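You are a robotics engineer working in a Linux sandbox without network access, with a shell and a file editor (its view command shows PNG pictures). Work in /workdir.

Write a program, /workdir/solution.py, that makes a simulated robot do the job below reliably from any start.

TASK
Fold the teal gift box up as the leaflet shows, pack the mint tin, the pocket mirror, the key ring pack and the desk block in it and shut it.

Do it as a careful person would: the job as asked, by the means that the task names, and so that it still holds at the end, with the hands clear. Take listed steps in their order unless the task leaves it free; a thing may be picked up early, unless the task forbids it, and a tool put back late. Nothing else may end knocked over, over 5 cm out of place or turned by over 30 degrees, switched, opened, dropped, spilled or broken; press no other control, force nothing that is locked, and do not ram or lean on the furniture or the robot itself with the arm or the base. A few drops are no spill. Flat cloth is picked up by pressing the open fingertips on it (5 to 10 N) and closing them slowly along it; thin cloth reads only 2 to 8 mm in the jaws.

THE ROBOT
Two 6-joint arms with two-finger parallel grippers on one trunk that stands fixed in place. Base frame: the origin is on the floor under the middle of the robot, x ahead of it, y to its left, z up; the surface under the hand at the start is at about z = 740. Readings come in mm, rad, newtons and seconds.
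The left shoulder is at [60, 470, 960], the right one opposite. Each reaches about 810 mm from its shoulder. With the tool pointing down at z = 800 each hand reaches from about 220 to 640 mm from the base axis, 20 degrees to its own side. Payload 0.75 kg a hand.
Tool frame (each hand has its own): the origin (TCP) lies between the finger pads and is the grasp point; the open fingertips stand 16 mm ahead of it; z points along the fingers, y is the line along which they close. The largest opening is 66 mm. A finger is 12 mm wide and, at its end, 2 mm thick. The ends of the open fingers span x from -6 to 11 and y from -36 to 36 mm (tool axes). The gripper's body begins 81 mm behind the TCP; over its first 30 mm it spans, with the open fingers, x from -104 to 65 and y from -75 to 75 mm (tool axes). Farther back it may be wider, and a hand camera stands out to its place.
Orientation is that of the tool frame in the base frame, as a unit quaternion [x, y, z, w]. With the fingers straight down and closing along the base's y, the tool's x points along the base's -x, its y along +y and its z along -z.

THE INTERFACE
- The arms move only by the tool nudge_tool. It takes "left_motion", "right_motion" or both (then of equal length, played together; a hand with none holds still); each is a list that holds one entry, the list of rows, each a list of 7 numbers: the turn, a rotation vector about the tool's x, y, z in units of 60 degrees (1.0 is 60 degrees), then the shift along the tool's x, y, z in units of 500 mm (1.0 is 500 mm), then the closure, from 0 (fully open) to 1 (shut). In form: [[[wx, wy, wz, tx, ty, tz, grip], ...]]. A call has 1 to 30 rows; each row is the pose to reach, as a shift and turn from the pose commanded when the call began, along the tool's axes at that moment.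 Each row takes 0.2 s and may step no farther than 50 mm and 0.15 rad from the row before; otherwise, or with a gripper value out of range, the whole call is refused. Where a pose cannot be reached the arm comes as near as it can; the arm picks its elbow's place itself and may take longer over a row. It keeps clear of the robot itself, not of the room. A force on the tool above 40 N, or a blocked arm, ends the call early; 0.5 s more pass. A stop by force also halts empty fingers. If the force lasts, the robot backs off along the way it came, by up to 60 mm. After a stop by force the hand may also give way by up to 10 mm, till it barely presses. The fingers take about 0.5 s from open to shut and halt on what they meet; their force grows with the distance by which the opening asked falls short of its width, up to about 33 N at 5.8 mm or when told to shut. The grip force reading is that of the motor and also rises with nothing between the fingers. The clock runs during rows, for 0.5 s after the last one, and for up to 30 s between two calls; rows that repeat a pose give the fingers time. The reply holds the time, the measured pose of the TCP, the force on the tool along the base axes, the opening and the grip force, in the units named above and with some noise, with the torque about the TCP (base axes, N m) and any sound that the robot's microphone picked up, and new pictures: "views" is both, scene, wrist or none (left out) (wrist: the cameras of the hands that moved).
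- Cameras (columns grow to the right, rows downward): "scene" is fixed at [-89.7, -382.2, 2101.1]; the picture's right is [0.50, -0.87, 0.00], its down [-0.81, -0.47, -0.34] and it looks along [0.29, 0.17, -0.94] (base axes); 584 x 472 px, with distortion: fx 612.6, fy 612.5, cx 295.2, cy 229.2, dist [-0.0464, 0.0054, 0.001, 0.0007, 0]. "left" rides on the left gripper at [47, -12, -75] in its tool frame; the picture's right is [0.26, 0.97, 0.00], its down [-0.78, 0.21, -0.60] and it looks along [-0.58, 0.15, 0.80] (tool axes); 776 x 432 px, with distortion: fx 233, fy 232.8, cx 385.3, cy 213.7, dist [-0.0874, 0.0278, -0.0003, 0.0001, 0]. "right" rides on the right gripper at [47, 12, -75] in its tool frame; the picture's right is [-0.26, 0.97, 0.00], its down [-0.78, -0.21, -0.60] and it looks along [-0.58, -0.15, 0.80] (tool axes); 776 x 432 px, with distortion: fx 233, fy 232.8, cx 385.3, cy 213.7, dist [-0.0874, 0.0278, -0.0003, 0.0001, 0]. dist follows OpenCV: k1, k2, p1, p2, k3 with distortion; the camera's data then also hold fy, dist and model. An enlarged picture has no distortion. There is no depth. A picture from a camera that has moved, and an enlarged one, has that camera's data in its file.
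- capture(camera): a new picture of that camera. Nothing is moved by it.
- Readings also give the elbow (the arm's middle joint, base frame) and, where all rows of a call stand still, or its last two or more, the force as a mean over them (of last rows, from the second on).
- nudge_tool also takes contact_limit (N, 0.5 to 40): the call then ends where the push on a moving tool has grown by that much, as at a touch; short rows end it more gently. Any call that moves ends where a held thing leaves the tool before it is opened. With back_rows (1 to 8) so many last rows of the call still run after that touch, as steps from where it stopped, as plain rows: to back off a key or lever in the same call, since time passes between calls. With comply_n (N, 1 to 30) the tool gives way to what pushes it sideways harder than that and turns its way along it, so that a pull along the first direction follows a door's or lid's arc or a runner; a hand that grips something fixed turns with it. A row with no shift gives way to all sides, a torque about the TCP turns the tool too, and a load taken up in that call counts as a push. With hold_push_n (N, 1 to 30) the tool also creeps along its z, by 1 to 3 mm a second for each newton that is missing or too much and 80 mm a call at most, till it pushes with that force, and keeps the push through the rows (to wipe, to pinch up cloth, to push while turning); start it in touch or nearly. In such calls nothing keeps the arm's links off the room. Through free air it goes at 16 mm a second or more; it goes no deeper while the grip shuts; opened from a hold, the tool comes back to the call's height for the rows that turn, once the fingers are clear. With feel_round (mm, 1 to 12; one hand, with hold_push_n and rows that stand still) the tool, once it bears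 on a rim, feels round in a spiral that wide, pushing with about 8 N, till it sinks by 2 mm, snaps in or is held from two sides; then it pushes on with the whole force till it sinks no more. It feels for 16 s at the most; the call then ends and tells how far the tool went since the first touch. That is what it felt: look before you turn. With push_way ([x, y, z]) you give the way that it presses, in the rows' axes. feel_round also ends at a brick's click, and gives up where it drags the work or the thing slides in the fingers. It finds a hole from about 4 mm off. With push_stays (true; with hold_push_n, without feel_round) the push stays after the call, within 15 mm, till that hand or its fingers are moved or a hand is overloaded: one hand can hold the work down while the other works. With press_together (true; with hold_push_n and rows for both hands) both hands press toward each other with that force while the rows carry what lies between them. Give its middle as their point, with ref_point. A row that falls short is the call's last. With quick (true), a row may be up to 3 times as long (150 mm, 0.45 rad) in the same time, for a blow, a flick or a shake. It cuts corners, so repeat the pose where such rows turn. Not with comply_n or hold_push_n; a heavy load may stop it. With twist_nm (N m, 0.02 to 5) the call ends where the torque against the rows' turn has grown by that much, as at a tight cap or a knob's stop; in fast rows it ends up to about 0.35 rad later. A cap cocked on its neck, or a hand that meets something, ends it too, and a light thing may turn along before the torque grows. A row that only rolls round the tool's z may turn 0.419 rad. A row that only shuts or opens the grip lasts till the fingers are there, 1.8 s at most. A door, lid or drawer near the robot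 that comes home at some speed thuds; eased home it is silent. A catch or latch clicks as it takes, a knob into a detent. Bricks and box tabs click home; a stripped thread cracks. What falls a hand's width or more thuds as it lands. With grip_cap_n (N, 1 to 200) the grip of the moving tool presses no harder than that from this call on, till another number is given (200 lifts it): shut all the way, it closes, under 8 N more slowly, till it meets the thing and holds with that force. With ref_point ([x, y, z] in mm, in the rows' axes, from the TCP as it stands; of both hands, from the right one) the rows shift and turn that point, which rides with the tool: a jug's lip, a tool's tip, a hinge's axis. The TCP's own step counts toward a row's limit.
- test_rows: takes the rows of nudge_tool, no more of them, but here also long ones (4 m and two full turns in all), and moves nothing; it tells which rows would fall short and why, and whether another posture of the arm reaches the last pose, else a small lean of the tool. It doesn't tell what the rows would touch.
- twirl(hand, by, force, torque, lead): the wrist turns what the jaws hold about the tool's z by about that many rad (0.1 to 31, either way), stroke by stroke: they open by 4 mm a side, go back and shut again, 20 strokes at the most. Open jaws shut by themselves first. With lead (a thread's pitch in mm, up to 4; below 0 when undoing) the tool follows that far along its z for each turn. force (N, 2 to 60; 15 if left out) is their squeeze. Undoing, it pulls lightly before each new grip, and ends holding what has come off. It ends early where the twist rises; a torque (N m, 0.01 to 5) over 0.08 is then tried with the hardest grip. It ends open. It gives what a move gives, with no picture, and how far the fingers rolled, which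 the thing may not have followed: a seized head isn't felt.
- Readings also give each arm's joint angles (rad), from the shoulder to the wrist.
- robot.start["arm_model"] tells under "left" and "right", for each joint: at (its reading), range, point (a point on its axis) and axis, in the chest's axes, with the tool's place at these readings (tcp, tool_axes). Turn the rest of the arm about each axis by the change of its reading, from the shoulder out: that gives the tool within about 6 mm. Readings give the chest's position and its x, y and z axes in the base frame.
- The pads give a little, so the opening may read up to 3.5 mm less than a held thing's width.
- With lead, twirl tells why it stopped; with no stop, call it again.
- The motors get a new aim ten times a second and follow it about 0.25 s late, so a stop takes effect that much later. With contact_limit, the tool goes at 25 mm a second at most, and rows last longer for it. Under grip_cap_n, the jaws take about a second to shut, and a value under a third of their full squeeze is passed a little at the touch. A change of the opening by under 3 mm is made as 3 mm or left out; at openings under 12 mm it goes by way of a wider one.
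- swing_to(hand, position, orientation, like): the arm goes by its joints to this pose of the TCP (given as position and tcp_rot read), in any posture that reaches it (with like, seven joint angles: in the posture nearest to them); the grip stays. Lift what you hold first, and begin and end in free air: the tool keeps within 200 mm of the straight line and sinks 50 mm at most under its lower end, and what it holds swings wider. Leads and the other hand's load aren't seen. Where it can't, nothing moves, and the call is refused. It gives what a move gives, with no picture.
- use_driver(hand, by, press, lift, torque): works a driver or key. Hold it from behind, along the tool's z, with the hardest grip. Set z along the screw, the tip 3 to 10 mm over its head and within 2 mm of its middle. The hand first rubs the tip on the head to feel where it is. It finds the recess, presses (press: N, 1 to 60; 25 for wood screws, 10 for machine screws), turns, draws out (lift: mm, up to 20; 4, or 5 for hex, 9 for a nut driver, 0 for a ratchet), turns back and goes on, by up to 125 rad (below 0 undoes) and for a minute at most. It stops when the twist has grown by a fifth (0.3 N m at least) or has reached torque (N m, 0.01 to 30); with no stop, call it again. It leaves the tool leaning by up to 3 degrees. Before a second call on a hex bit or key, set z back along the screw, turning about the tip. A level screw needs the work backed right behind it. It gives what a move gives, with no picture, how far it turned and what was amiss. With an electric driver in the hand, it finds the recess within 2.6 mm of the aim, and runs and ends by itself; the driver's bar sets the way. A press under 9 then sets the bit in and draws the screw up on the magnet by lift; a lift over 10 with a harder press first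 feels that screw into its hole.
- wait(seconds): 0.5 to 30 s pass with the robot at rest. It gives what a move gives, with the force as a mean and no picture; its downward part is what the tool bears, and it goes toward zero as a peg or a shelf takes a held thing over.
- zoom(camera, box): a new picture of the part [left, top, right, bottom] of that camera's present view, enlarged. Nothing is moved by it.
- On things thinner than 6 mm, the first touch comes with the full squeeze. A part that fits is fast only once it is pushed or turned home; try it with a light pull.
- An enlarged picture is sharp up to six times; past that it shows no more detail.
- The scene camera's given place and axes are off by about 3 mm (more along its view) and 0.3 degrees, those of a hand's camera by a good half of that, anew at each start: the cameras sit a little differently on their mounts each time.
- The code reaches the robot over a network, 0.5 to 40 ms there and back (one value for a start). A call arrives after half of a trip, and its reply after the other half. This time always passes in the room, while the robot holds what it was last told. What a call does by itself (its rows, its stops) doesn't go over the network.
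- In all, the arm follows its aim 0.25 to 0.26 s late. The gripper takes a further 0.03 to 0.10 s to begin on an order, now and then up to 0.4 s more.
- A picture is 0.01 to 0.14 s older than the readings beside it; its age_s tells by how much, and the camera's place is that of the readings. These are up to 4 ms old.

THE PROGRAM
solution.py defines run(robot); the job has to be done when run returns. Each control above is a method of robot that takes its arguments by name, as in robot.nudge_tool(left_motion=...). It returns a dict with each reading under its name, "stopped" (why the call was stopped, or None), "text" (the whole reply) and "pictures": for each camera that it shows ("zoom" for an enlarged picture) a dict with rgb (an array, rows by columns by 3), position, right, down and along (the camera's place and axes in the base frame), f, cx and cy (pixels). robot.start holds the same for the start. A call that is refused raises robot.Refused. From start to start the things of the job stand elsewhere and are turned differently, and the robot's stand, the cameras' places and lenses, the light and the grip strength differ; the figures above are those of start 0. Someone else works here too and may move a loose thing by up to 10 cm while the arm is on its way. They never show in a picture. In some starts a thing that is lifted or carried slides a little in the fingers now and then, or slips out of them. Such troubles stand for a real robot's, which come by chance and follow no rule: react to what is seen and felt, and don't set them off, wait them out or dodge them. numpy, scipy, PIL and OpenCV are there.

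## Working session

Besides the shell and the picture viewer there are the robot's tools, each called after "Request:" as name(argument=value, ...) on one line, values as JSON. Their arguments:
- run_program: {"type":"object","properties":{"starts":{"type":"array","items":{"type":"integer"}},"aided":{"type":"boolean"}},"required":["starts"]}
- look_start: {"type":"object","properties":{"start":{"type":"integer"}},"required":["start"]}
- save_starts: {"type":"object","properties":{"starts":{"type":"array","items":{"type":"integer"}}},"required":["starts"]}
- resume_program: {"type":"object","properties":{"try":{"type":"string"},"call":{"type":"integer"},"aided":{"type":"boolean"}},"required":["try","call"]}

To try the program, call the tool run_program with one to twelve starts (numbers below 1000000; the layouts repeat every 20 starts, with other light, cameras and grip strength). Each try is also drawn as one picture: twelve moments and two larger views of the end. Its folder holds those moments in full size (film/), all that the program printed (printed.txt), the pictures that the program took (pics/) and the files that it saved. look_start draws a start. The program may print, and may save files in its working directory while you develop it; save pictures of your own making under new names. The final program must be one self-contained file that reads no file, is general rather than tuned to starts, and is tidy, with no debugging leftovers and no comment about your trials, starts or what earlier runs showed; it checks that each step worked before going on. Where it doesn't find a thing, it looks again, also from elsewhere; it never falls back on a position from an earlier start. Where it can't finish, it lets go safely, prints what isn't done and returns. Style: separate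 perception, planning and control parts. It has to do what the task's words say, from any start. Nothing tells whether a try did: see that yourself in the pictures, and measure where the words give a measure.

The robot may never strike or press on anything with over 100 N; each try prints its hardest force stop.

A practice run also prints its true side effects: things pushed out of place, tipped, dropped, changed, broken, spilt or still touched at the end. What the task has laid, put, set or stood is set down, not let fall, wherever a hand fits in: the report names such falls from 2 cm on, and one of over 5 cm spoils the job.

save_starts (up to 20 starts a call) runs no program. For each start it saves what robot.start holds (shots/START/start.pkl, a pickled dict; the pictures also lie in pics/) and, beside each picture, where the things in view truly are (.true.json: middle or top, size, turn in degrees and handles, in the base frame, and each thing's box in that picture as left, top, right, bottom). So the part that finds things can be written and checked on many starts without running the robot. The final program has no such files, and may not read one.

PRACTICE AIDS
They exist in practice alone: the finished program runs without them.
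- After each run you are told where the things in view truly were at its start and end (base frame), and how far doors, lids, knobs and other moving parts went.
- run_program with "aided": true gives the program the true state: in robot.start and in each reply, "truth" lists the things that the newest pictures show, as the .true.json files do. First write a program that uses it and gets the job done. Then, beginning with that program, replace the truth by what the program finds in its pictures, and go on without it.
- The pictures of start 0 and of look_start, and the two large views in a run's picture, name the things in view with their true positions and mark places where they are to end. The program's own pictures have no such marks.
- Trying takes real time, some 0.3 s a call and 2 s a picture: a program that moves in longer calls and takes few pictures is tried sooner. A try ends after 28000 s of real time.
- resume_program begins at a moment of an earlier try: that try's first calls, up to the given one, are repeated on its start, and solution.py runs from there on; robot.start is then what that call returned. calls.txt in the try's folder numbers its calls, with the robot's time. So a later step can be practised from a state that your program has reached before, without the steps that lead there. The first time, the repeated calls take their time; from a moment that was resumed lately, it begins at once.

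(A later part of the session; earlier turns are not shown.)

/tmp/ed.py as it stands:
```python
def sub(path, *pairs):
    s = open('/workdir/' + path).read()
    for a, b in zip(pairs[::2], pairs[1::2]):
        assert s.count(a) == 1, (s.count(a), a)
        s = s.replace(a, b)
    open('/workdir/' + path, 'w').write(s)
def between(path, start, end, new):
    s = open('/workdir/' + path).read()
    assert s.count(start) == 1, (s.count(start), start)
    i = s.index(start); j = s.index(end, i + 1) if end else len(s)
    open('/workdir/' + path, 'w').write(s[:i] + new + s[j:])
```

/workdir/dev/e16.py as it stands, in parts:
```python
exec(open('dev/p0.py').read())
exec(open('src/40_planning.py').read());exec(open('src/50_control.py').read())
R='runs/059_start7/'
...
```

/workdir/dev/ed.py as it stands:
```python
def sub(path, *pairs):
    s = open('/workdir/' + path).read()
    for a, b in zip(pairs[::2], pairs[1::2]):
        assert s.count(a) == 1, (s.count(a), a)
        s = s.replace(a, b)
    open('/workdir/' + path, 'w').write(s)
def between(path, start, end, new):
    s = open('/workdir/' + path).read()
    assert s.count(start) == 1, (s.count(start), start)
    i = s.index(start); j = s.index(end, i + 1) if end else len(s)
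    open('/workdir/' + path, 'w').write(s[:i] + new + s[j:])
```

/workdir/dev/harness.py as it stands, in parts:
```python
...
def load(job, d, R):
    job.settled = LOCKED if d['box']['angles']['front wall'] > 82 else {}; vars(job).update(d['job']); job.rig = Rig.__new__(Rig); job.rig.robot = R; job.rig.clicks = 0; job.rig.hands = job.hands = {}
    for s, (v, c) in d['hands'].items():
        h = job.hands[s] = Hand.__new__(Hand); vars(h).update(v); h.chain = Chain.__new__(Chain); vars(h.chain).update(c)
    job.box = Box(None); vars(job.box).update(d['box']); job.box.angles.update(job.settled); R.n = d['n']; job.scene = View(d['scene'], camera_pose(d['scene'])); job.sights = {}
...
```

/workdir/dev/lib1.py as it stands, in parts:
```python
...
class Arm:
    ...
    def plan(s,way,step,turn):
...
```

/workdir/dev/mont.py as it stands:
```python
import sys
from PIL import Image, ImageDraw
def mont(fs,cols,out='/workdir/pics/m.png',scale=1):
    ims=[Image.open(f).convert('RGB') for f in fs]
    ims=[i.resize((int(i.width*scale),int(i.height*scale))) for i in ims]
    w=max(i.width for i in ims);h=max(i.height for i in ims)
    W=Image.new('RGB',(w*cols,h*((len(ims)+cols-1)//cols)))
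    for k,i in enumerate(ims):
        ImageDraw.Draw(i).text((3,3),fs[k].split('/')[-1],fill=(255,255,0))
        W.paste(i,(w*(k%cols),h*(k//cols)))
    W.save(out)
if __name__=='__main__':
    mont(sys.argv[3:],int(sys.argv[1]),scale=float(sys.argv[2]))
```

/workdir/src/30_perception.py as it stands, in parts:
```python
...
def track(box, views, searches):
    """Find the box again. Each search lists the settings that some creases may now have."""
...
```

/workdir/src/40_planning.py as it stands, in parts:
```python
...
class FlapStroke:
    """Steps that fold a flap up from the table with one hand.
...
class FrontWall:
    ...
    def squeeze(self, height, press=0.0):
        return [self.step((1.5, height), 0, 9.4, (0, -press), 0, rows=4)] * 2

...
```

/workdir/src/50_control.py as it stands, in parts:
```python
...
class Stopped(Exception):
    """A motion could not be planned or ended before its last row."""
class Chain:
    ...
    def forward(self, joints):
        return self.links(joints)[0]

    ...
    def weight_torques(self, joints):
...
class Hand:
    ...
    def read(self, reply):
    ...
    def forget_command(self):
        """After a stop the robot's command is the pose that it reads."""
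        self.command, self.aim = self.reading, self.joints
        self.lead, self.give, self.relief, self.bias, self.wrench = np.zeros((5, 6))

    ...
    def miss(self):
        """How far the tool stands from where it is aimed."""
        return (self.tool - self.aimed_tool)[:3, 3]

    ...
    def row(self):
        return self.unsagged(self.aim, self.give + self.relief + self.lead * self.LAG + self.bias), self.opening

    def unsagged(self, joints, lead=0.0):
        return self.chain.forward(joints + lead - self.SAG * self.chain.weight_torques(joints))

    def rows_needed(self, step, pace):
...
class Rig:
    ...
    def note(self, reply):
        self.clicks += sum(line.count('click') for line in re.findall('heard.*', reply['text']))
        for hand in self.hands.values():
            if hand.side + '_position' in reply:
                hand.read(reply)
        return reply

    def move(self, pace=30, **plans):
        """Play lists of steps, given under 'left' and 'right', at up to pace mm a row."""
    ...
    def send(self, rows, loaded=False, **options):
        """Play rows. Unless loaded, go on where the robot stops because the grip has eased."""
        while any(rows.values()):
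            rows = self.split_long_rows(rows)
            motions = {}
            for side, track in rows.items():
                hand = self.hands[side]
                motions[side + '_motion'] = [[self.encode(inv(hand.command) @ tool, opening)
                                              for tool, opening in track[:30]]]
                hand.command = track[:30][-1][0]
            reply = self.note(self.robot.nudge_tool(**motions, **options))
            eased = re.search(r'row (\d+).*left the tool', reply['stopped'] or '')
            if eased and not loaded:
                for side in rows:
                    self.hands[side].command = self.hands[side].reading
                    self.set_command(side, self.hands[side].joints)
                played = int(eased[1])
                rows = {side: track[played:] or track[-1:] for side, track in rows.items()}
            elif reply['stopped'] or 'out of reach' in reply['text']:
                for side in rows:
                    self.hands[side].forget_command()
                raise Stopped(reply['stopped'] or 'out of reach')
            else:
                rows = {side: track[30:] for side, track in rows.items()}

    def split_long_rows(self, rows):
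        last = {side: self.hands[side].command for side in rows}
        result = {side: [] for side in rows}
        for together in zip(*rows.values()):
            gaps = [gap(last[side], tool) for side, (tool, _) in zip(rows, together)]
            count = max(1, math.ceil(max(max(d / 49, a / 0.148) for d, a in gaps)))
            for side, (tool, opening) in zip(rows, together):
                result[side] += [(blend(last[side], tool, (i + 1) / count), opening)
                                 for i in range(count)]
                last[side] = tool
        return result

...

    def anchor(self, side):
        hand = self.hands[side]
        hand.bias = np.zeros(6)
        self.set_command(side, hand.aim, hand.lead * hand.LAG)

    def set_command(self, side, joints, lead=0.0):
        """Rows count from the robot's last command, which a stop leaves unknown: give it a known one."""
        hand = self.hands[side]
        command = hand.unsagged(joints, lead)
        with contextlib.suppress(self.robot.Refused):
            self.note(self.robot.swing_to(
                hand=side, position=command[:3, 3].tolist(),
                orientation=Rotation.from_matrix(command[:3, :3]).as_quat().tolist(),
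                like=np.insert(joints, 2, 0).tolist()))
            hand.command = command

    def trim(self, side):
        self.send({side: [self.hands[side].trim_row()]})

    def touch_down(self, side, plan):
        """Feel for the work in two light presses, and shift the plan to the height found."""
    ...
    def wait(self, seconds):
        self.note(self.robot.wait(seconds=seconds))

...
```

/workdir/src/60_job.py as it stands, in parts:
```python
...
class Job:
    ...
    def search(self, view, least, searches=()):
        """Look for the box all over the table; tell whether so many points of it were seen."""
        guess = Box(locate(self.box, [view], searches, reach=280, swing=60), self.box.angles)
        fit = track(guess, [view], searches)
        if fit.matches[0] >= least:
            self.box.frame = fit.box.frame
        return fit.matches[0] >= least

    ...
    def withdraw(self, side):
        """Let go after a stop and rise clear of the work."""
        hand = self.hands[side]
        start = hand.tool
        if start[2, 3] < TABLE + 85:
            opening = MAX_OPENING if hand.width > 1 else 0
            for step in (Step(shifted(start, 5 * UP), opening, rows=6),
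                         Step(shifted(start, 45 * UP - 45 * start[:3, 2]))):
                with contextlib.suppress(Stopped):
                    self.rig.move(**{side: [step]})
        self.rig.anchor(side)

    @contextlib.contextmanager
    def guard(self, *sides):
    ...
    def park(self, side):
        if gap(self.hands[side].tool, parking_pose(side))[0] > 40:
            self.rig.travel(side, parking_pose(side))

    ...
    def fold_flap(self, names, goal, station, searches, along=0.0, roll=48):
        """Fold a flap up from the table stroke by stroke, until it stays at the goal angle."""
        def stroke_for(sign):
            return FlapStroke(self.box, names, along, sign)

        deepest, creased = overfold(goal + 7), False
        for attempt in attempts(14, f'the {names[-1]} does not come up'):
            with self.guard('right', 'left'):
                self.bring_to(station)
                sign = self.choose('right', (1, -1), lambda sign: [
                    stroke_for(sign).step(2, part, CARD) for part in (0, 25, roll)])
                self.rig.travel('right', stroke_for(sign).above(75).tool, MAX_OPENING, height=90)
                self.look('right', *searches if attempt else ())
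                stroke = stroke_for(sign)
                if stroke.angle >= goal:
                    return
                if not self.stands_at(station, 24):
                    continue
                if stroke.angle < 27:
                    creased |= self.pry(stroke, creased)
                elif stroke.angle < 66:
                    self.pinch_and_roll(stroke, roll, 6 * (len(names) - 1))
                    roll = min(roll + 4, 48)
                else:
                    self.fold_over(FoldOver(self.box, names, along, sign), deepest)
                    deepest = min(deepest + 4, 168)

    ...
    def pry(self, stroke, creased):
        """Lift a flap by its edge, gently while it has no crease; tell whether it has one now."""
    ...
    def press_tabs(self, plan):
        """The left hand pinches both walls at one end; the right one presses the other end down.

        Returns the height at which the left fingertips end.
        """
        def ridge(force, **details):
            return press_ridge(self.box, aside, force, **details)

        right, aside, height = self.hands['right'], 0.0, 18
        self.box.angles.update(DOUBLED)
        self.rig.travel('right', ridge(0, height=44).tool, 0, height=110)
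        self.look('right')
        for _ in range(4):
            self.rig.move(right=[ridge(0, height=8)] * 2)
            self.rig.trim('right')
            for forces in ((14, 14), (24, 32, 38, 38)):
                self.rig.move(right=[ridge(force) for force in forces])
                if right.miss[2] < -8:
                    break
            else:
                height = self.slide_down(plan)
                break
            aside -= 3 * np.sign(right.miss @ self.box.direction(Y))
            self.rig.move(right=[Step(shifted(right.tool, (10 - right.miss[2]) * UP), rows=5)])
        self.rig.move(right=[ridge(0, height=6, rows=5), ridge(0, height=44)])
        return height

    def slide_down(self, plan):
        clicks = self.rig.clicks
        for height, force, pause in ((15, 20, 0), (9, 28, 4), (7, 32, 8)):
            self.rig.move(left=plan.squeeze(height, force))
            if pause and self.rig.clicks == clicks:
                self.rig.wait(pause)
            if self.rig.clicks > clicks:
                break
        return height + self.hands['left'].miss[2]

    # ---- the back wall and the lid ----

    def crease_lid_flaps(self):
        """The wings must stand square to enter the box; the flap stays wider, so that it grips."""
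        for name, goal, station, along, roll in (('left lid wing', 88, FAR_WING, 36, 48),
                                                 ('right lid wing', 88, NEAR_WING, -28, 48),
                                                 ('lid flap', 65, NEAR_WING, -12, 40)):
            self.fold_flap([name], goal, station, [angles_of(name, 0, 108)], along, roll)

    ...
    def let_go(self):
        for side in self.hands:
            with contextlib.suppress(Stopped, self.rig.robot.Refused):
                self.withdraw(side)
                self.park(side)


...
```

```bash
cd /workdir && cat src/35_items.py | grep -v '^$'
```

```text
# ============================================================================
# Perception: the items
#
# Glare washes their colours out, so they are told by the outlines of their
# tops. An item's frame has x across its narrow way.
# ============================================================================
Item = namedtuple('Item', 'width length spin slot')
Sight = namedtuple('Sight', 'score x y yaw')
ITEMS = {'pocket mirror': Item(56, 56, 30, (-33, 22)),
         'desk block': Item(46, 46, 90, (39, 26)),
         'mint tin': Item(44, 59, 180, (-39, -47)),
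         'key ring pack': Item(42, 70, 180, (39, -43))}
ITEM_BOTTOM, ITEM_TOP = TABLE + 3.5, TABLE + 20
DIRECTIONS = 18
CLEARLY_SEEN, FAINTLY_SEEN = 0.4, 0.29
def item_outline(item):
    """Points on the four sides of an item's top, and the headings of their normals."""
    shares = np.linspace(-0.42, 0.42, 10)
    if item.spin < 90:
        normals = 90 * (np.arange(4)[:, None] + shares)
        return item.width / 2 * np.exp(1j * np.radians(normals)), normals
    across, along = item.width / 2 + 1j * item.length * shares, item.width * shares + 0.5j * item.length
    return np.array([across, along, -across, -along]), np.repeat([[0], [90], [0], [90]], len(shares), 1)
def finger_mask(view):
    """The dark parts of a hand camera's picture that reach its lower edge."""
    dark = cv2.morphologyEx((view.colours.max(2) < 75).astype(np.uint8), cv2.MORPH_OPEN, np.ones((5, 5)))
    labels = cv2.connectedComponents(dark)[1]
    fingers = np.isin(labels, labels[-1][labels[-1] > 0]).astype(np.uint8)
    return cv2.dilate(fingers, np.ones((7, 7)))
def edge_maps(view, grid, pitch):
    """How clear an edge runs across each direction at the grid's points, and which of them show."""
    pixels = view.pixels(grid)
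    shown = sample(1 - finger_mask(view).astype(np.float32), pixels) > 0.99
    shown = cv2.erode(shown.astype(np.uint8), np.ones((3, 3))) > 0
    top = cv2.GaussianBlur(sample(view.colours, pixels), (0, 0), 0.7)
    dy, dx = np.gradient(top, pitch, axis=(0, 1))
    xx, xy, yy = ((a * b).mean(2) for a, b in ((dx, dx), (dx, dy), (dy, dy)))
    maps = []
    for angle in np.arange(DIRECTIONS) * 180 / DIRECTIONS:
        power = np.abs(xx * cos(angle) ** 2 + xy * sin(2 * angle) + yy * sin(angle) ** 2)
        strength = np.sqrt(power)
        maps.append(np.where(shown, strength / (strength + 3) * (power / (xx + yy + 0.3)) ** 4, 0.3))
    return np.array(maps, np.float32), shown
def outline_scores(maps, item, yaws, pitch, margin):
    """For each yaw and place, how well an item's outline lies on edges; its weakest side counts most."""
    points, normals = item_outline(item)
    size = maps.shape[1] - 2 * margin
    scores = []
    for yaw in yaws:
        turned = points * np.exp(1j * math.radians(yaw)) / pitch
        columns, rows = (np.rint(part).astype(int) + margin for part in (turned.real, turned.imag))
        layers = np.rint((normals + yaw) * DIRECTIONS / 180).astype(int) % DIRECTIONS
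        sides = np.array([sum(maps[layer, row:row + size, column:column + size]
                              for layer, row, column in zip(*side))
                          for side in zip(layers, rows, columns)]) / points.shape[1]
        scores.append(0.6 * sides.mean(0) + 0.4 * sides.min(0))
    return np.array(scores)
def item_candidates(views, name, centre, reach, pitch, yaws=None):
    """The best few places for an item within reach of a point, best first."""
    item = ITEMS[name]
    if yaws is None:
        yaws = np.arange(0, item.spin, 5) if item.spin >= 90 else [0]
    count, margin = int(reach / pitch), math.ceil(42 / pitch)
    grid = table_grid([centre[0], centre[1], ITEM_TOP], count + margin, pitch)
    leeway = np.ones((2 * round(2.6 / pitch) + 1,) * 2) if len(views) > 1 else np.ones((1, 1))
    total, weights = 0, 1e-3
    for view in views:
        maps, shown = edge_maps(view, grid, pitch)
        scores = outline_scores(maps, item, yaws, pitch, margin)
        weight = cv2.blur(shown.astype(np.float32), (int(60 / pitch),) * 2)[margin:-margin, margin:-margin] ** 4
        total += weight * np.array([0.9 * cv2.dilate(score, leeway) + 0.1 * score for score in scores])
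        weights += weight
    best, places = (total / weights).max(0), grid[margin:-margin, margin:-margin]
    sights = []
    for _ in range(4):
        row, column = np.unravel_index(best.argmax(), best.shape)
        sights.append(Sight(best[row, column], *places[row, column, :2], yaws[total[:, row, column].argmax()]))
        best[norm(places - places[row, column], axis=-1) < 35] = 0
    return sights
def find_items(views, centre, reach):
    """The likeliest places of all items together, of which no two may overlap."""
    def merit(sights):
        crowded = sum(math.dist(a[1:3], b[1:3]) < 40 for a, b in itertools.combinations(sights, 2))
        return sum(sight.score for sight in sights) - crowded
    candidates = [item_candidates(views, name, centre, reach, 2.0) for name in ITEMS]
    return dict(zip(ITEMS, max(itertools.product(*candidates), key=merit)))
def find_item_near(view, name, sight, reach=16):
    """An item's exact place from close by."""
    yaws = sight.yaw + np.arange(-14, 15, 2) if ITEMS[name].spin >= 90 else [0]
    return item_candidates([view], name, sight[1:3], reach, 1.0, yaws)[0]
# ============================================================================
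# Perception: the robot's own errors
# ============================================================================
Sighting = namedtuple('Sighting', 'side joints mount eye weight')
def sight_blank(box, view):
    """Where a hand's camera truly is, from its picture of the flat blank; None if unclear."""
    apparent = locate(box, [view], reach=60, swing=10)
    view = moved(view, box.frame @ inv(apparent) @ view.eye)
    fit = refine(box, [view], np.full(3 + len(FOLDS), 0.001), (30, 20, 14, 10, 7, 5, 4, 3, 2, 2))
    if fit.matches[0] < 45:
        return None
    covariance = fit.covariance[-6:, -6:] + np.diag(np.repeat([0.5, 0.12], 3) ** 2)
    return fit.eyes[0], np.linalg.cholesky(inv(covariance)).T
def calibrate(chains, sightings, centre):
    """Each arm's joint offsets and camera mount, and the scene camera's error on the table."""
    sigma = np.r_[np.tile([0.04] * 6 + [1.5] * 3 + [0.004] * 3, len(chains)), 8, 8, 0.5]
    def unpack(values):
        arms = {side: (part[:6], twist(part[6:])) for side, part in zip(chains, values[:-3].reshape(-1, 12))}
        return arms, shifted(about(centre, turn(UP, values[-1])), [*values[-3:-1], 0])
    def misses(values):
        arms, scene = unpack(values)
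        result = [values / sigma]
        for side, joints, mount, eye, weight in sightings:
            read = chains[side].forward(joints + arms[side][0]) @ mount @ arms[side][1]
            seen = scene @ eye
            swing = np.degrees(to_rotvec(read[:3, :3] @ seen[:3, :3].T))
            result.append(weight @ np.r_[(read - seen)[:3, 3], swing])
        return np.concatenate(result)
    return unpack(least_squares(misses, np.zeros(len(sigma)), x_scale=sigma, loss='soft_l1', f_scale=3).x)
```

```bash
cd /workdir && python3 - <<'E'
import pickle,glob
for f in sorted(glob.glob('runs/064_start13/item_07[0-5]*.pkl')):
    d=pickle.load(open(f,'rb'));t=d['truth'].get('pocket mirror');print(f[-8:-4],d['by'],t and (t['centre'],t['yaw']))
E
sed -n 724,727p runs/064_start13/calls.txt; ls runs/064_start13/pics | grep "^072\|^72"; python3 dev/mont.py 2 0.7 $(ls runs/064_start13/pics/*723*left*.png runs/064_start13/pics/*748*left*.png)
```

```text
0717 survey ([502.0, 180.0, 752.0], -70.0)
0719 survey ([502.0, 180.0, 752.0], -70.0)
0721 survey ([502.0, 180.0, 752.0], -70.0)
0723 transfer ([502.0, 180.0, 752.0], -70.0)
0734 survey ([465.0, 199.0, 752.0], -69.0)
0736 survey ([465.0, 199.0, 752.0], -69.0)
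0738 survey ([465.0, 199.0, 752.0], -69.0)
0740 survey ([465.0, 199.0, 752.0], -69.0)
0742 survey ([465.0, 199.0, 752.0], -69.0)
0744 survey ([465.0, 199.0, 752.0], -69.0)
0746 survey ([465.0, 199.0, 752.0], -69.0)
0748 transfer ([465.0, 199.0, 752.0], -69.0)
724 1480.9 s nudge_tool
725 1481.7 s nudge_tool
726 1488.9 s nudge_tool
727 1490.7 s nudge_tool
723_left.json
723_left.png
724_zoom.json
724_zoom.png
729_right.json
729_right.pngls: cannot access 'runs/064_start13/pics/*748*left*.png': No such file or directory
```

```bash
cd /workdir && cat > /tmp/e2.py <<'E'
exec(open('/workdir/dev/ed.py').read())
P='src/40_planning.py'; J='src/60_job.py'; C='src/50_control.py'
sub(C,'''        return self.unsagged(self.aim, self.give + self.relief + self.lead * self.LAG + self.bias), self.opening

    def unsagged(self, joints, lead=0.0):
        return self.chain.forward(joints + lead - self.SAG * self.chain.weight_torques(joints))
''','''        sag = self.SAG * self.chain.weight_torques(self.aim)
        joints = self.aim + self.give + self.relief + self.lead * self.LAG - sag + self.bias
        return self.chain.forward(joints), self.opening
''')
between(C,"            eased = re.search(","    def split_long_rows",'''            eased = re.search(r'row (\\d+) .(\\w+) hand.*left the tool', reply['stopped'] or '')
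            played = 30
            if eased and not loaded:
                played = int(eased[1])
                for side in sorted(rows, key=lambda side: side == eased[2]):
                    self.set_command(side, rows[side][:played][-1][0])
            else:
                self.check(reply, rows)
            rows = {side: track[played:] for side, track in rows.items()}

    def check(self, reply, sides):
        if reply['stopped'] or 'out of reach' in reply['text']:
            for side, hand in self.hands.items():
                if side in sides or side in (reply['stopped'] or ''):
                    hand.forget_command()
            raise Stopped(reply['stopped'] or 'out of reach')

''')
between(C,"    def anchor(self, side):","    def trim(",'''    def anchor(self, side):
        hand = self.hands[side]
        hand.bias = np.zeros(6)
        self.set_command(side, hand.row()[0])

    def set_command(self, side, command):
        """Rows count from the robot's last command, which a stop leaves unknown: give it a known one."""
        hand = self.hands[side]
        try:
            reply = self.note(self.robot.swing_to(
                hand=side, position=command[:3, 3].tolist(),
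                orientation=Rotation.from_matrix(command[:3, :3]).as_quat().tolist(),
                like=np.insert(hand.joints, 2, 0).tolist()))
        except self.robot.Refused:
            hand.command = hand.reading
            return
        hand.command = command
        self.check(reply, [side])

''')
sub(J,'''                with contextlib.suppress(Stopped):
                    self.rig.move(**{side: [step]})
        self.rig.anchor(side)
''','''                with contextlib.suppress(Stopped):
                    self.rig.move(**{side: [step]})
        with contextlib.suppress(Stopped):
            self.rig.anchor(side)
''',
"creased |= self.pry(stroke, creased)","creased |= self.pry(FlapStroke(self.box, names[-1:], along, sign), creased)",
'''        right, aside, height = self.hands['right'], 0.0, 18
''','''        right, aside, height, clicks = self.hands['right'], 0.0, 18, self.rig.clicks
''',
"height = self.slide_down(plan)","height = self.slide_down(plan, clicks)",
'''            with contextlib.suppress(Stopped, self.rig.robot.Refused):
                self.withdraw(side)
                self.park(side)
''','''            with contextlib.suppress(self.rig.robot.Refused):
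                self.withdraw(side)
''')
between(J,"    def slide_down(self, plan):","    # ---- the back wall",'''    def slide_down(self, plan, clicks):
        """The left hand draws the pinched walls down, harder while no new click has been heard."""
        self.rig.move(left=plan.squeeze(15, 20))
        for height, force, pause in ((9, 28, 4), (7, 32, 8)):
            self.rig.move(left=plan.squeeze(height, force))
            if self.rig.clicks == clicks:
                self.rig.wait(pause)
            if self.rig.clicks > clicks:
                break
        return height + self.hands['left'].miss[2]

''')
E
python3 /tmp/e2.py && sed -n '/    def send(/,/    def check/p' src/50_control.py; dev/b.sh && for s in 9 6 13; do python3 dev/dry.py $s | tail -2; done
```

```text
    def send(self, rows, loaded=False, **options):
        """Play rows. Unless loaded, go on where the robot stops because the grip has eased."""
        while any(rows.values()):
            rows = self.split_long_rows(rows)
            motions = {}
            for side, track in rows.items():
                hand = self.hands[side]
                motions[side + '_motion'] = [[self.encode(inv(hand.command) @ tool, opening)
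                                              for tool, opening in track[:30]]]
                hand.command = track[:30][-1][0]
            reply = self.note(self.robot.nudge_tool(**motions, **options))
            eased = re.search(r'row (\d+) .(\w+) hand.*left the tool', reply['stopped'] or '')
            played = 30
            if eased and not loaded:
                played = int(eased[1])
                for side in sorted(rows, key=lambda side: side == eased[2]):
                    self.set_command(side, rows[side][:played][-1][0])
            else:
                self.check(reply, rows)
            rows = {side: track[played:] for side, track in rows.items()}

    def check(self, reply, sides):
9 sim 947 ['\n', 'DONE\n']
6 sim 949 ['\n', 'DONE\n']
13 sim 948 ['\n', 'DONE\n']
```

```bash
cd /workdir; ls; wc -l src/*.py solution.py; cat dev/b.sh; ls runs | tail -15
```

```text
dev
pics
runs
shots
solution.py
src
start0
    97 src/10_geometry.py
   108 src/20_box.py
   318 src/30_perception.py
   147 src/35_items.py
   571 src/40_planning.py
   313 src/50_control.py
   674 src/60_job.py
  2367 solution.py
  4595 total
#!/bin/bash
cd /workdir; cat src/*.py dev/harness.py "$@" > solution.py
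061_start15
062_start15
063_start15
064_start0
064_start1
064_start10
064_start13
064_start17
064_start3
064_start4
064_start6
064_start7
064_start9
065_start0
066_start0
```

```bash
cd /workdir; cat src/50_control.py
```

```text
# ============================================================================
# Control
# ============================================================================

class Stopped(Exception):
    """A motion could not be planned or ended before its last row."""


class Chain:
    """Kinematics of one arm, from the model that the robot reports."""
    JOINTS = [0, 1, 3, 4, 5, 6]

    def __init__(self, model, chest):
        def column(key):
            return np.array(model[key], float)[self.JOINTS]

        self.rest, self.limits = column('at'), column('range')
        self.points = column('point') + chest
        self.axes = np.array([unit(axis) for axis in column('axis')])
        tool = Rotation.from_matrix(np.array(model['tool_axes']).T).as_matrix()
        self.tool = pose(np.array(model['tcp']) + chest, tool)

    def links(self, joints):
        """The tool's pose, and a point on each joint's axis with that axis."""
        frame, points, axes = np.eye(4), [], []
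        for point, axis, angle in zip(self.points, self.axes, joints - self.rest):
            points.append(frame[:3, :3] @ point + frame[:3, 3])
            axes.append(frame[:3, :3] @ axis)
            frame = frame @ about(point, from_rotvec(axis * angle))
        return frame @ self.tool, np.array(points), np.array(axes)

    def forward(self, joints):
        return self.links(joints)[0]

    def jacobian(self, joints):
        tool, points, axes = self.links(joints)
        return tool, np.vstack([np.cross(axes, tool[:3, 3] - points).T, axes.T])

    def weight_torques(self, joints):
        tool, points, axes = self.links(joints)
        masses = ((0.8, (points[1] + points[2]) / 2, 2),
                  (0.7, (points[2] + points[4]) / 2, 3),
                  (0.9, 0.55 * points[4] + 0.45 * tool[:3, 3] - 8 * tool[:3, 0], 6))
        torques = np.zeros(6)
        for mass, centre, carriers in masses:
            moments = np.cross(centre - points, -9.81e-3 * mass * UP)
            torques[:carriers] += (axes * moments).sum(1)[:carriers]
        return torques

    def inverse(self, goal, joints):
        """The joint angles near the given ones that reach a pose, or None."""
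        scale = np.array([1, 1, 1, 200, 200, 200.0])
        for _ in range(60):
            tool, jacobian = self.jacobian(joints)
            swing = to_rotvec(goal[:3, :3] @ tool[:3, :3].T)
            error = np.r_[goal[:3, 3] - tool[:3, 3], swing] * scale
            if norm(error) < 0.05:
                return joints
            jacobian *= scale[:, None]
            change = np.linalg.solve(jacobian.T @ jacobian + 100 * np.eye(6), jacobian.T @ error)
            joints = np.clip(joints + change * min(1, 0.4 / np.abs(change).max()), *self.limits.T)
        return None

    def posture(self, goal):
        """The elbow-up joint angles that reach a pose, or None."""
        azimuth = math.radians(heading(goal[:3, 3] - self.points[0]))
        yaw = math.radians(heading(np.cross(goal[:3, 1], UP)))
        roll = np.clip((azimuth - yaw + math.pi) % math.tau - math.pi, -2.9, 2.9)
        sense = self.axes[0, 2]
        return self.inverse(goal, np.array([sense * azimuth, 0.4, 1.3, 0, 1.5, sense * roll]))


class Hand:
    """One arm: turns wanted poses and pushes into poses to command.

    The joints are soft and have friction, so each command leads its aim by the
    friction lag, the sag under the arm's weight and the give under the push.
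    """
    LAG = np.radians([0.28, 0.75, 0.45, 0.22, 0.22, 0.4])
    SAG = np.radians([0, 0.19, 0.11, 0, 0, 0])
    GIVE = np.radians([0.55, 0.2, 0.25, 0.57, 0.57, 1.0])

    def __init__(self, side, start):
        self.side = side
        self.chain = Chain(start['arm_model'][side], np.array(start['chest position']))
        self.offsets = np.zeros(6)
        self.mount = np.eye(4)
        self.read(start)
        self.opening = self.width
        self.forget_command()

    def read(self, reply):
        rotation = Rotation.from_quat(reply[self.side + '_tcp_rot']).as_matrix()
        self.reading = pose(reply[self.side + '_position'], rotation)
        coarse = np.array(reply[self.side + '_joint angles'])[Chain.JOINTS]
        fine = self.chain.inverse(self.reading, coarse)
        self.joints = coarse if fine is None else fine
        self.width = reply[self.side + '_grip_width']
        self.force = np.array(reply[self.side + '_force'])
        self.squeeze = reply[self.side + '_gripper_force']

    def forget_command(self):
        """After a stop the robot's command is the pose that it reads."""
        self.command, self.aim = self.reading, self.joints
        self.lead, self.give, self.relief, self.bias, self.wrench = np.zeros((5, 6))

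    @property
    def tool(self):
        return self.chain.forward(self.joints + self.offsets)

    @property
    def aimed_tool(self):
        return self.chain.forward(self.aim + self.offsets)

    @property
    def miss(self):
        """How far the tool stands from where it is aimed."""
        return (self.tool - self.aimed_tool)[:3, 3]

    def posture(self, goal):
        joints = self.chain.posture(goal)
        if joints is None:
            raise Stopped(f'the {self.side} hand cannot reach {goal[:3, 3].round()}')
        return joints - self.offsets

    def aim_at(self, joints, wrench):
        """Under a firm press the lead is kept from adding to the motors' downward force."""
        levers = self.chain.jacobian(joints)[1].T * [1e-3, 1e-3, 1e-3, 1, 1, 1]
        compliance = self.GIVE[:, None] * levers
        give = compliance @ wrench
        travel = joints + give - self.aim - self.give
        self.lead = np.clip(self.lead + travel / math.radians(0.15), -1, 1)
        rise = np.linalg.lstsq(compliance, self.lead * self.LAG, rcond=1e-4)[0][2]
        self.relief = -compliance[:, 2] * rise * np.interp(-wrench[2], [14, 22], [0, 1])
        self.aim, self.give, self.wrench = joints, give, wrench
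        return self.row()

    def row(self):
        sag = self.SAG * self.chain.weight_torques(self.aim)
        joints = self.aim + self.give + self.relief + self.lead * self.LAG - sag + self.bias
        return self.chain.forward(joints), self.opening

    def rows_needed(self, step, pace):
        distance, angle = gap(self.aimed_tool, step.tool)
        push = norm(step.wrench[:3] - self.wrench[:3])
        return max(step.rows, math.ceil(max(distance / pace, angle * 300 / pace, push / 8) - 1e-3))

    def rows_to(self, step, count):
        start, wrench, opening = self.aimed_tool, self.wrench, self.opening
        rows = []
        for share in np.arange(1, count + 1) / count:
            joints = self.chain.inverse(blend(start, step.tool, share), self.aim + self.offsets)
            if joints is None:
                raise Stopped(f'the {self.side} hand cannot reach {step.tool[:3, 3].round()}')
            if step.opening is not None:
                self.opening = opening + (step.opening - opening) * share
            rows.append(self.aim_at(joints - self.offsets, wrench + (step.wrench - wrench) * share))
        return rows

    def rows_by_joints(self, goal):
        start, end = self.aim, self.posture(goal)
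        distance, angle = gap(self.aimed_tool, goal)
        count = math.ceil(max(distance / 38, angle / 0.12, np.abs(end - start).max() / 0.13, 1))
        return [self.aim_at(start + (end - start) * share, np.zeros(6))
                for share in np.arange(1, count + 1) / count]

    def trim_row(self):
        """A row that takes out what the joints still miss of their aim."""
        error = self.aim - self.joints
        off = np.abs(error) > np.radians([0.1, 0.1, 0.12, 0.25, 0.25, 0.4])
        engaged = np.abs(self.lead) > 0.99
        short = engaged & (np.sign(error) == np.sign(self.lead))
        self.bias = self.bias + off * error * np.where(short, 0.8, 0.5 * engaged)
        self.lead = np.where(off & ~short, np.sign(error), self.lead)
        return self.row()


class Rig:
    """Both arms and the cameras behind the robot's interface."""

    def __init__(self, robot):
        self.robot = robot
        self.hands = {side: Hand(side, robot.start) for side in ('left', 'right')}
        self.clicks = 0

    def note(self, reply):
        self.clicks += sum(line.count('click') for line in re.findall('heard.*', reply['text']))
        for hand in self.hands.values():
            if hand.side + '_position' in reply:
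                hand.read(reply)
        return reply

    def move(self, pace=30, **plans):
        """Play lists of steps, given under 'left' and 'right', at up to pace mm a row."""
        options = {key: plans.pop(key) for key in list(plans) if key not in self.hands}
        before = {side: dict(vars(self.hands[side])) for side in plans}
        rows = {side: [] for side in plans}
        try:
            for steps in zip(*plans.values()):
                moves = [(self.hands[side], step) for side, step in zip(plans, steps)]
                count = max(hand.rows_needed(step, pace) for hand, step in moves)
                for hand, step in moves:
                    rows[hand.side] += hand.rows_to(step, count)
        except Stopped:
            for side, state in before.items():
                vars(self.hands[side]).update(state)
            raise
        self.send(rows, **options)

    def send(self, rows, loaded=False, **options):
        """Play rows. Unless loaded, go on where the robot stops because the grip has eased."""
        while any(rows.values()):
            rows = self.split_long_rows(rows)
            motions = {}
            for side, track in rows.items():
                hand = self.hands[side]
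                motions[side + '_motion'] = [[self.encode(inv(hand.command) @ tool, opening)
                                              for tool, opening in track[:30]]]
                hand.command = track[:30][-1][0]
            reply = self.note(self.robot.nudge_tool(**motions, **options))
            eased = re.search(r'row (\d+) .(\w+) hand.*left the tool', reply['stopped'] or '')
            played = 30
            if eased and not loaded:
                played = int(eased[1])
                for side in sorted(rows, key=lambda side: side == eased[2]):
                    self.set_command(side, rows[side][:played][-1][0])
            else:
                self.check(reply, rows)
            rows = {side: track[played:] for side, track in rows.items()}

    def check(self, reply, sides):
        if reply['stopped'] or 'out of reach' in reply['text']:
            for side, hand in self.hands.items():
                if side in sides or side in (reply['stopped'] or ''):
                    hand.forget_command()
            raise Stopped(reply['stopped'] or 'out of reach')

    def split_long_rows(self, rows):
        last = {side: self.hands[side].command for side in rows}
        result = {side: [] for side in rows}
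        for together in zip(*rows.values()):
            gaps = [gap(last[side], tool) for side, (tool, _) in zip(rows, together)]
            count = max(1, math.ceil(max(max(d / 49, a / 0.148) for d, a in gaps)))
            for side, (tool, opening) in zip(rows, together):
                result[side] += [(blend(last[side], tool, (i + 1) / count), opening)
                                 for i in range(count)]
                last[side] = tool
        return result

    @staticmethod
    def encode(change, opening):
        row = np.r_[to_rotvec(change[:3, :3]) / (math.pi / 3), change[:3, 3] / 500,
                    np.clip(1 - opening / MAX_OPENING, 0, 1)]
        return [float(value) for value in row]

    def travel(self, side, goal, opening=None, height=TRAVEL_HEIGHT, **options):
        """Go to a pose through free air, by way of the given height over the table."""
        hand = self.hands[side]
        rows, start = [], hand.aimed_tool
        hand.posture(goal)
        far = norm((goal - start)[:2, 3]) > 40 or gap(start, goal)[1] > 0.35
        if far and start[2, 3] < TABLE + height - 5:
            step = Step(shifted(start, UP * (TABLE + height - start[2, 3])))
            rows += hand.rows_to(step, hand.rows_needed(step, 35))
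        if opening is not None:
            hand.opening = opening
        if far and goal[2, 3] < TABLE + height - 5:
            rows += hand.rows_by_joints(shifted(goal, UP * (TABLE + height - goal[2, 3])))
        rows += hand.rows_by_joints(goal)
        self.send({side: rows + rows[-1:] * 2}, **options)
        if gap(hand.tool, goal)[0] > 8:
            self.anchor(side)

    def anchor(self, side):
        hand = self.hands[side]
        hand.bias = np.zeros(6)
        self.set_command(side, hand.row()[0])

    def set_command(self, side, command):
        """Rows count from the robot's last command, which a stop leaves unknown: give it a known one."""
        hand = self.hands[side]
        try:
            reply = self.note(self.robot.swing_to(
                hand=side, position=command[:3, 3].tolist(),
                orientation=Rotation.from_matrix(command[:3, :3]).as_quat().tolist(),
                like=np.insert(hand.joints, 2, 0).tolist()))
        except self.robot.Refused:
            hand.command = hand.reading
            return
        hand.command = command
        self.check(reply, [side])

    def trim(self, side):
        self.send({side: [self.hands[side].trim_row()]})

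    def touch_down(self, side, plan):
        """Feel for the work in two light presses, and shift the plan to the height found."""
        for press in (4, 15):
            self.move(**{side: [plan.above(0, press, rows=3)]})
            plan.origin = plan.origin + (self.hands[side].miss[2] - 0.3) * UP

    def wait(self, seconds):
        self.note(self.robot.wait(seconds=seconds))

    def hand_picture(self, side):
        """A picture from a hand's camera, and that camera's nominal pose on the tool."""
        picture = self.note(self.robot.capture(camera=side))['pictures'][side]
        return picture, inv(self.hands[side].reading) @ camera_pose(picture)

    def scene_picture(self, window):
        reply = self.robot.zoom(camera='scene', box=[int(round(edge)) for edge in window])
        return self.note(reply)['pictures']['zoom']
```

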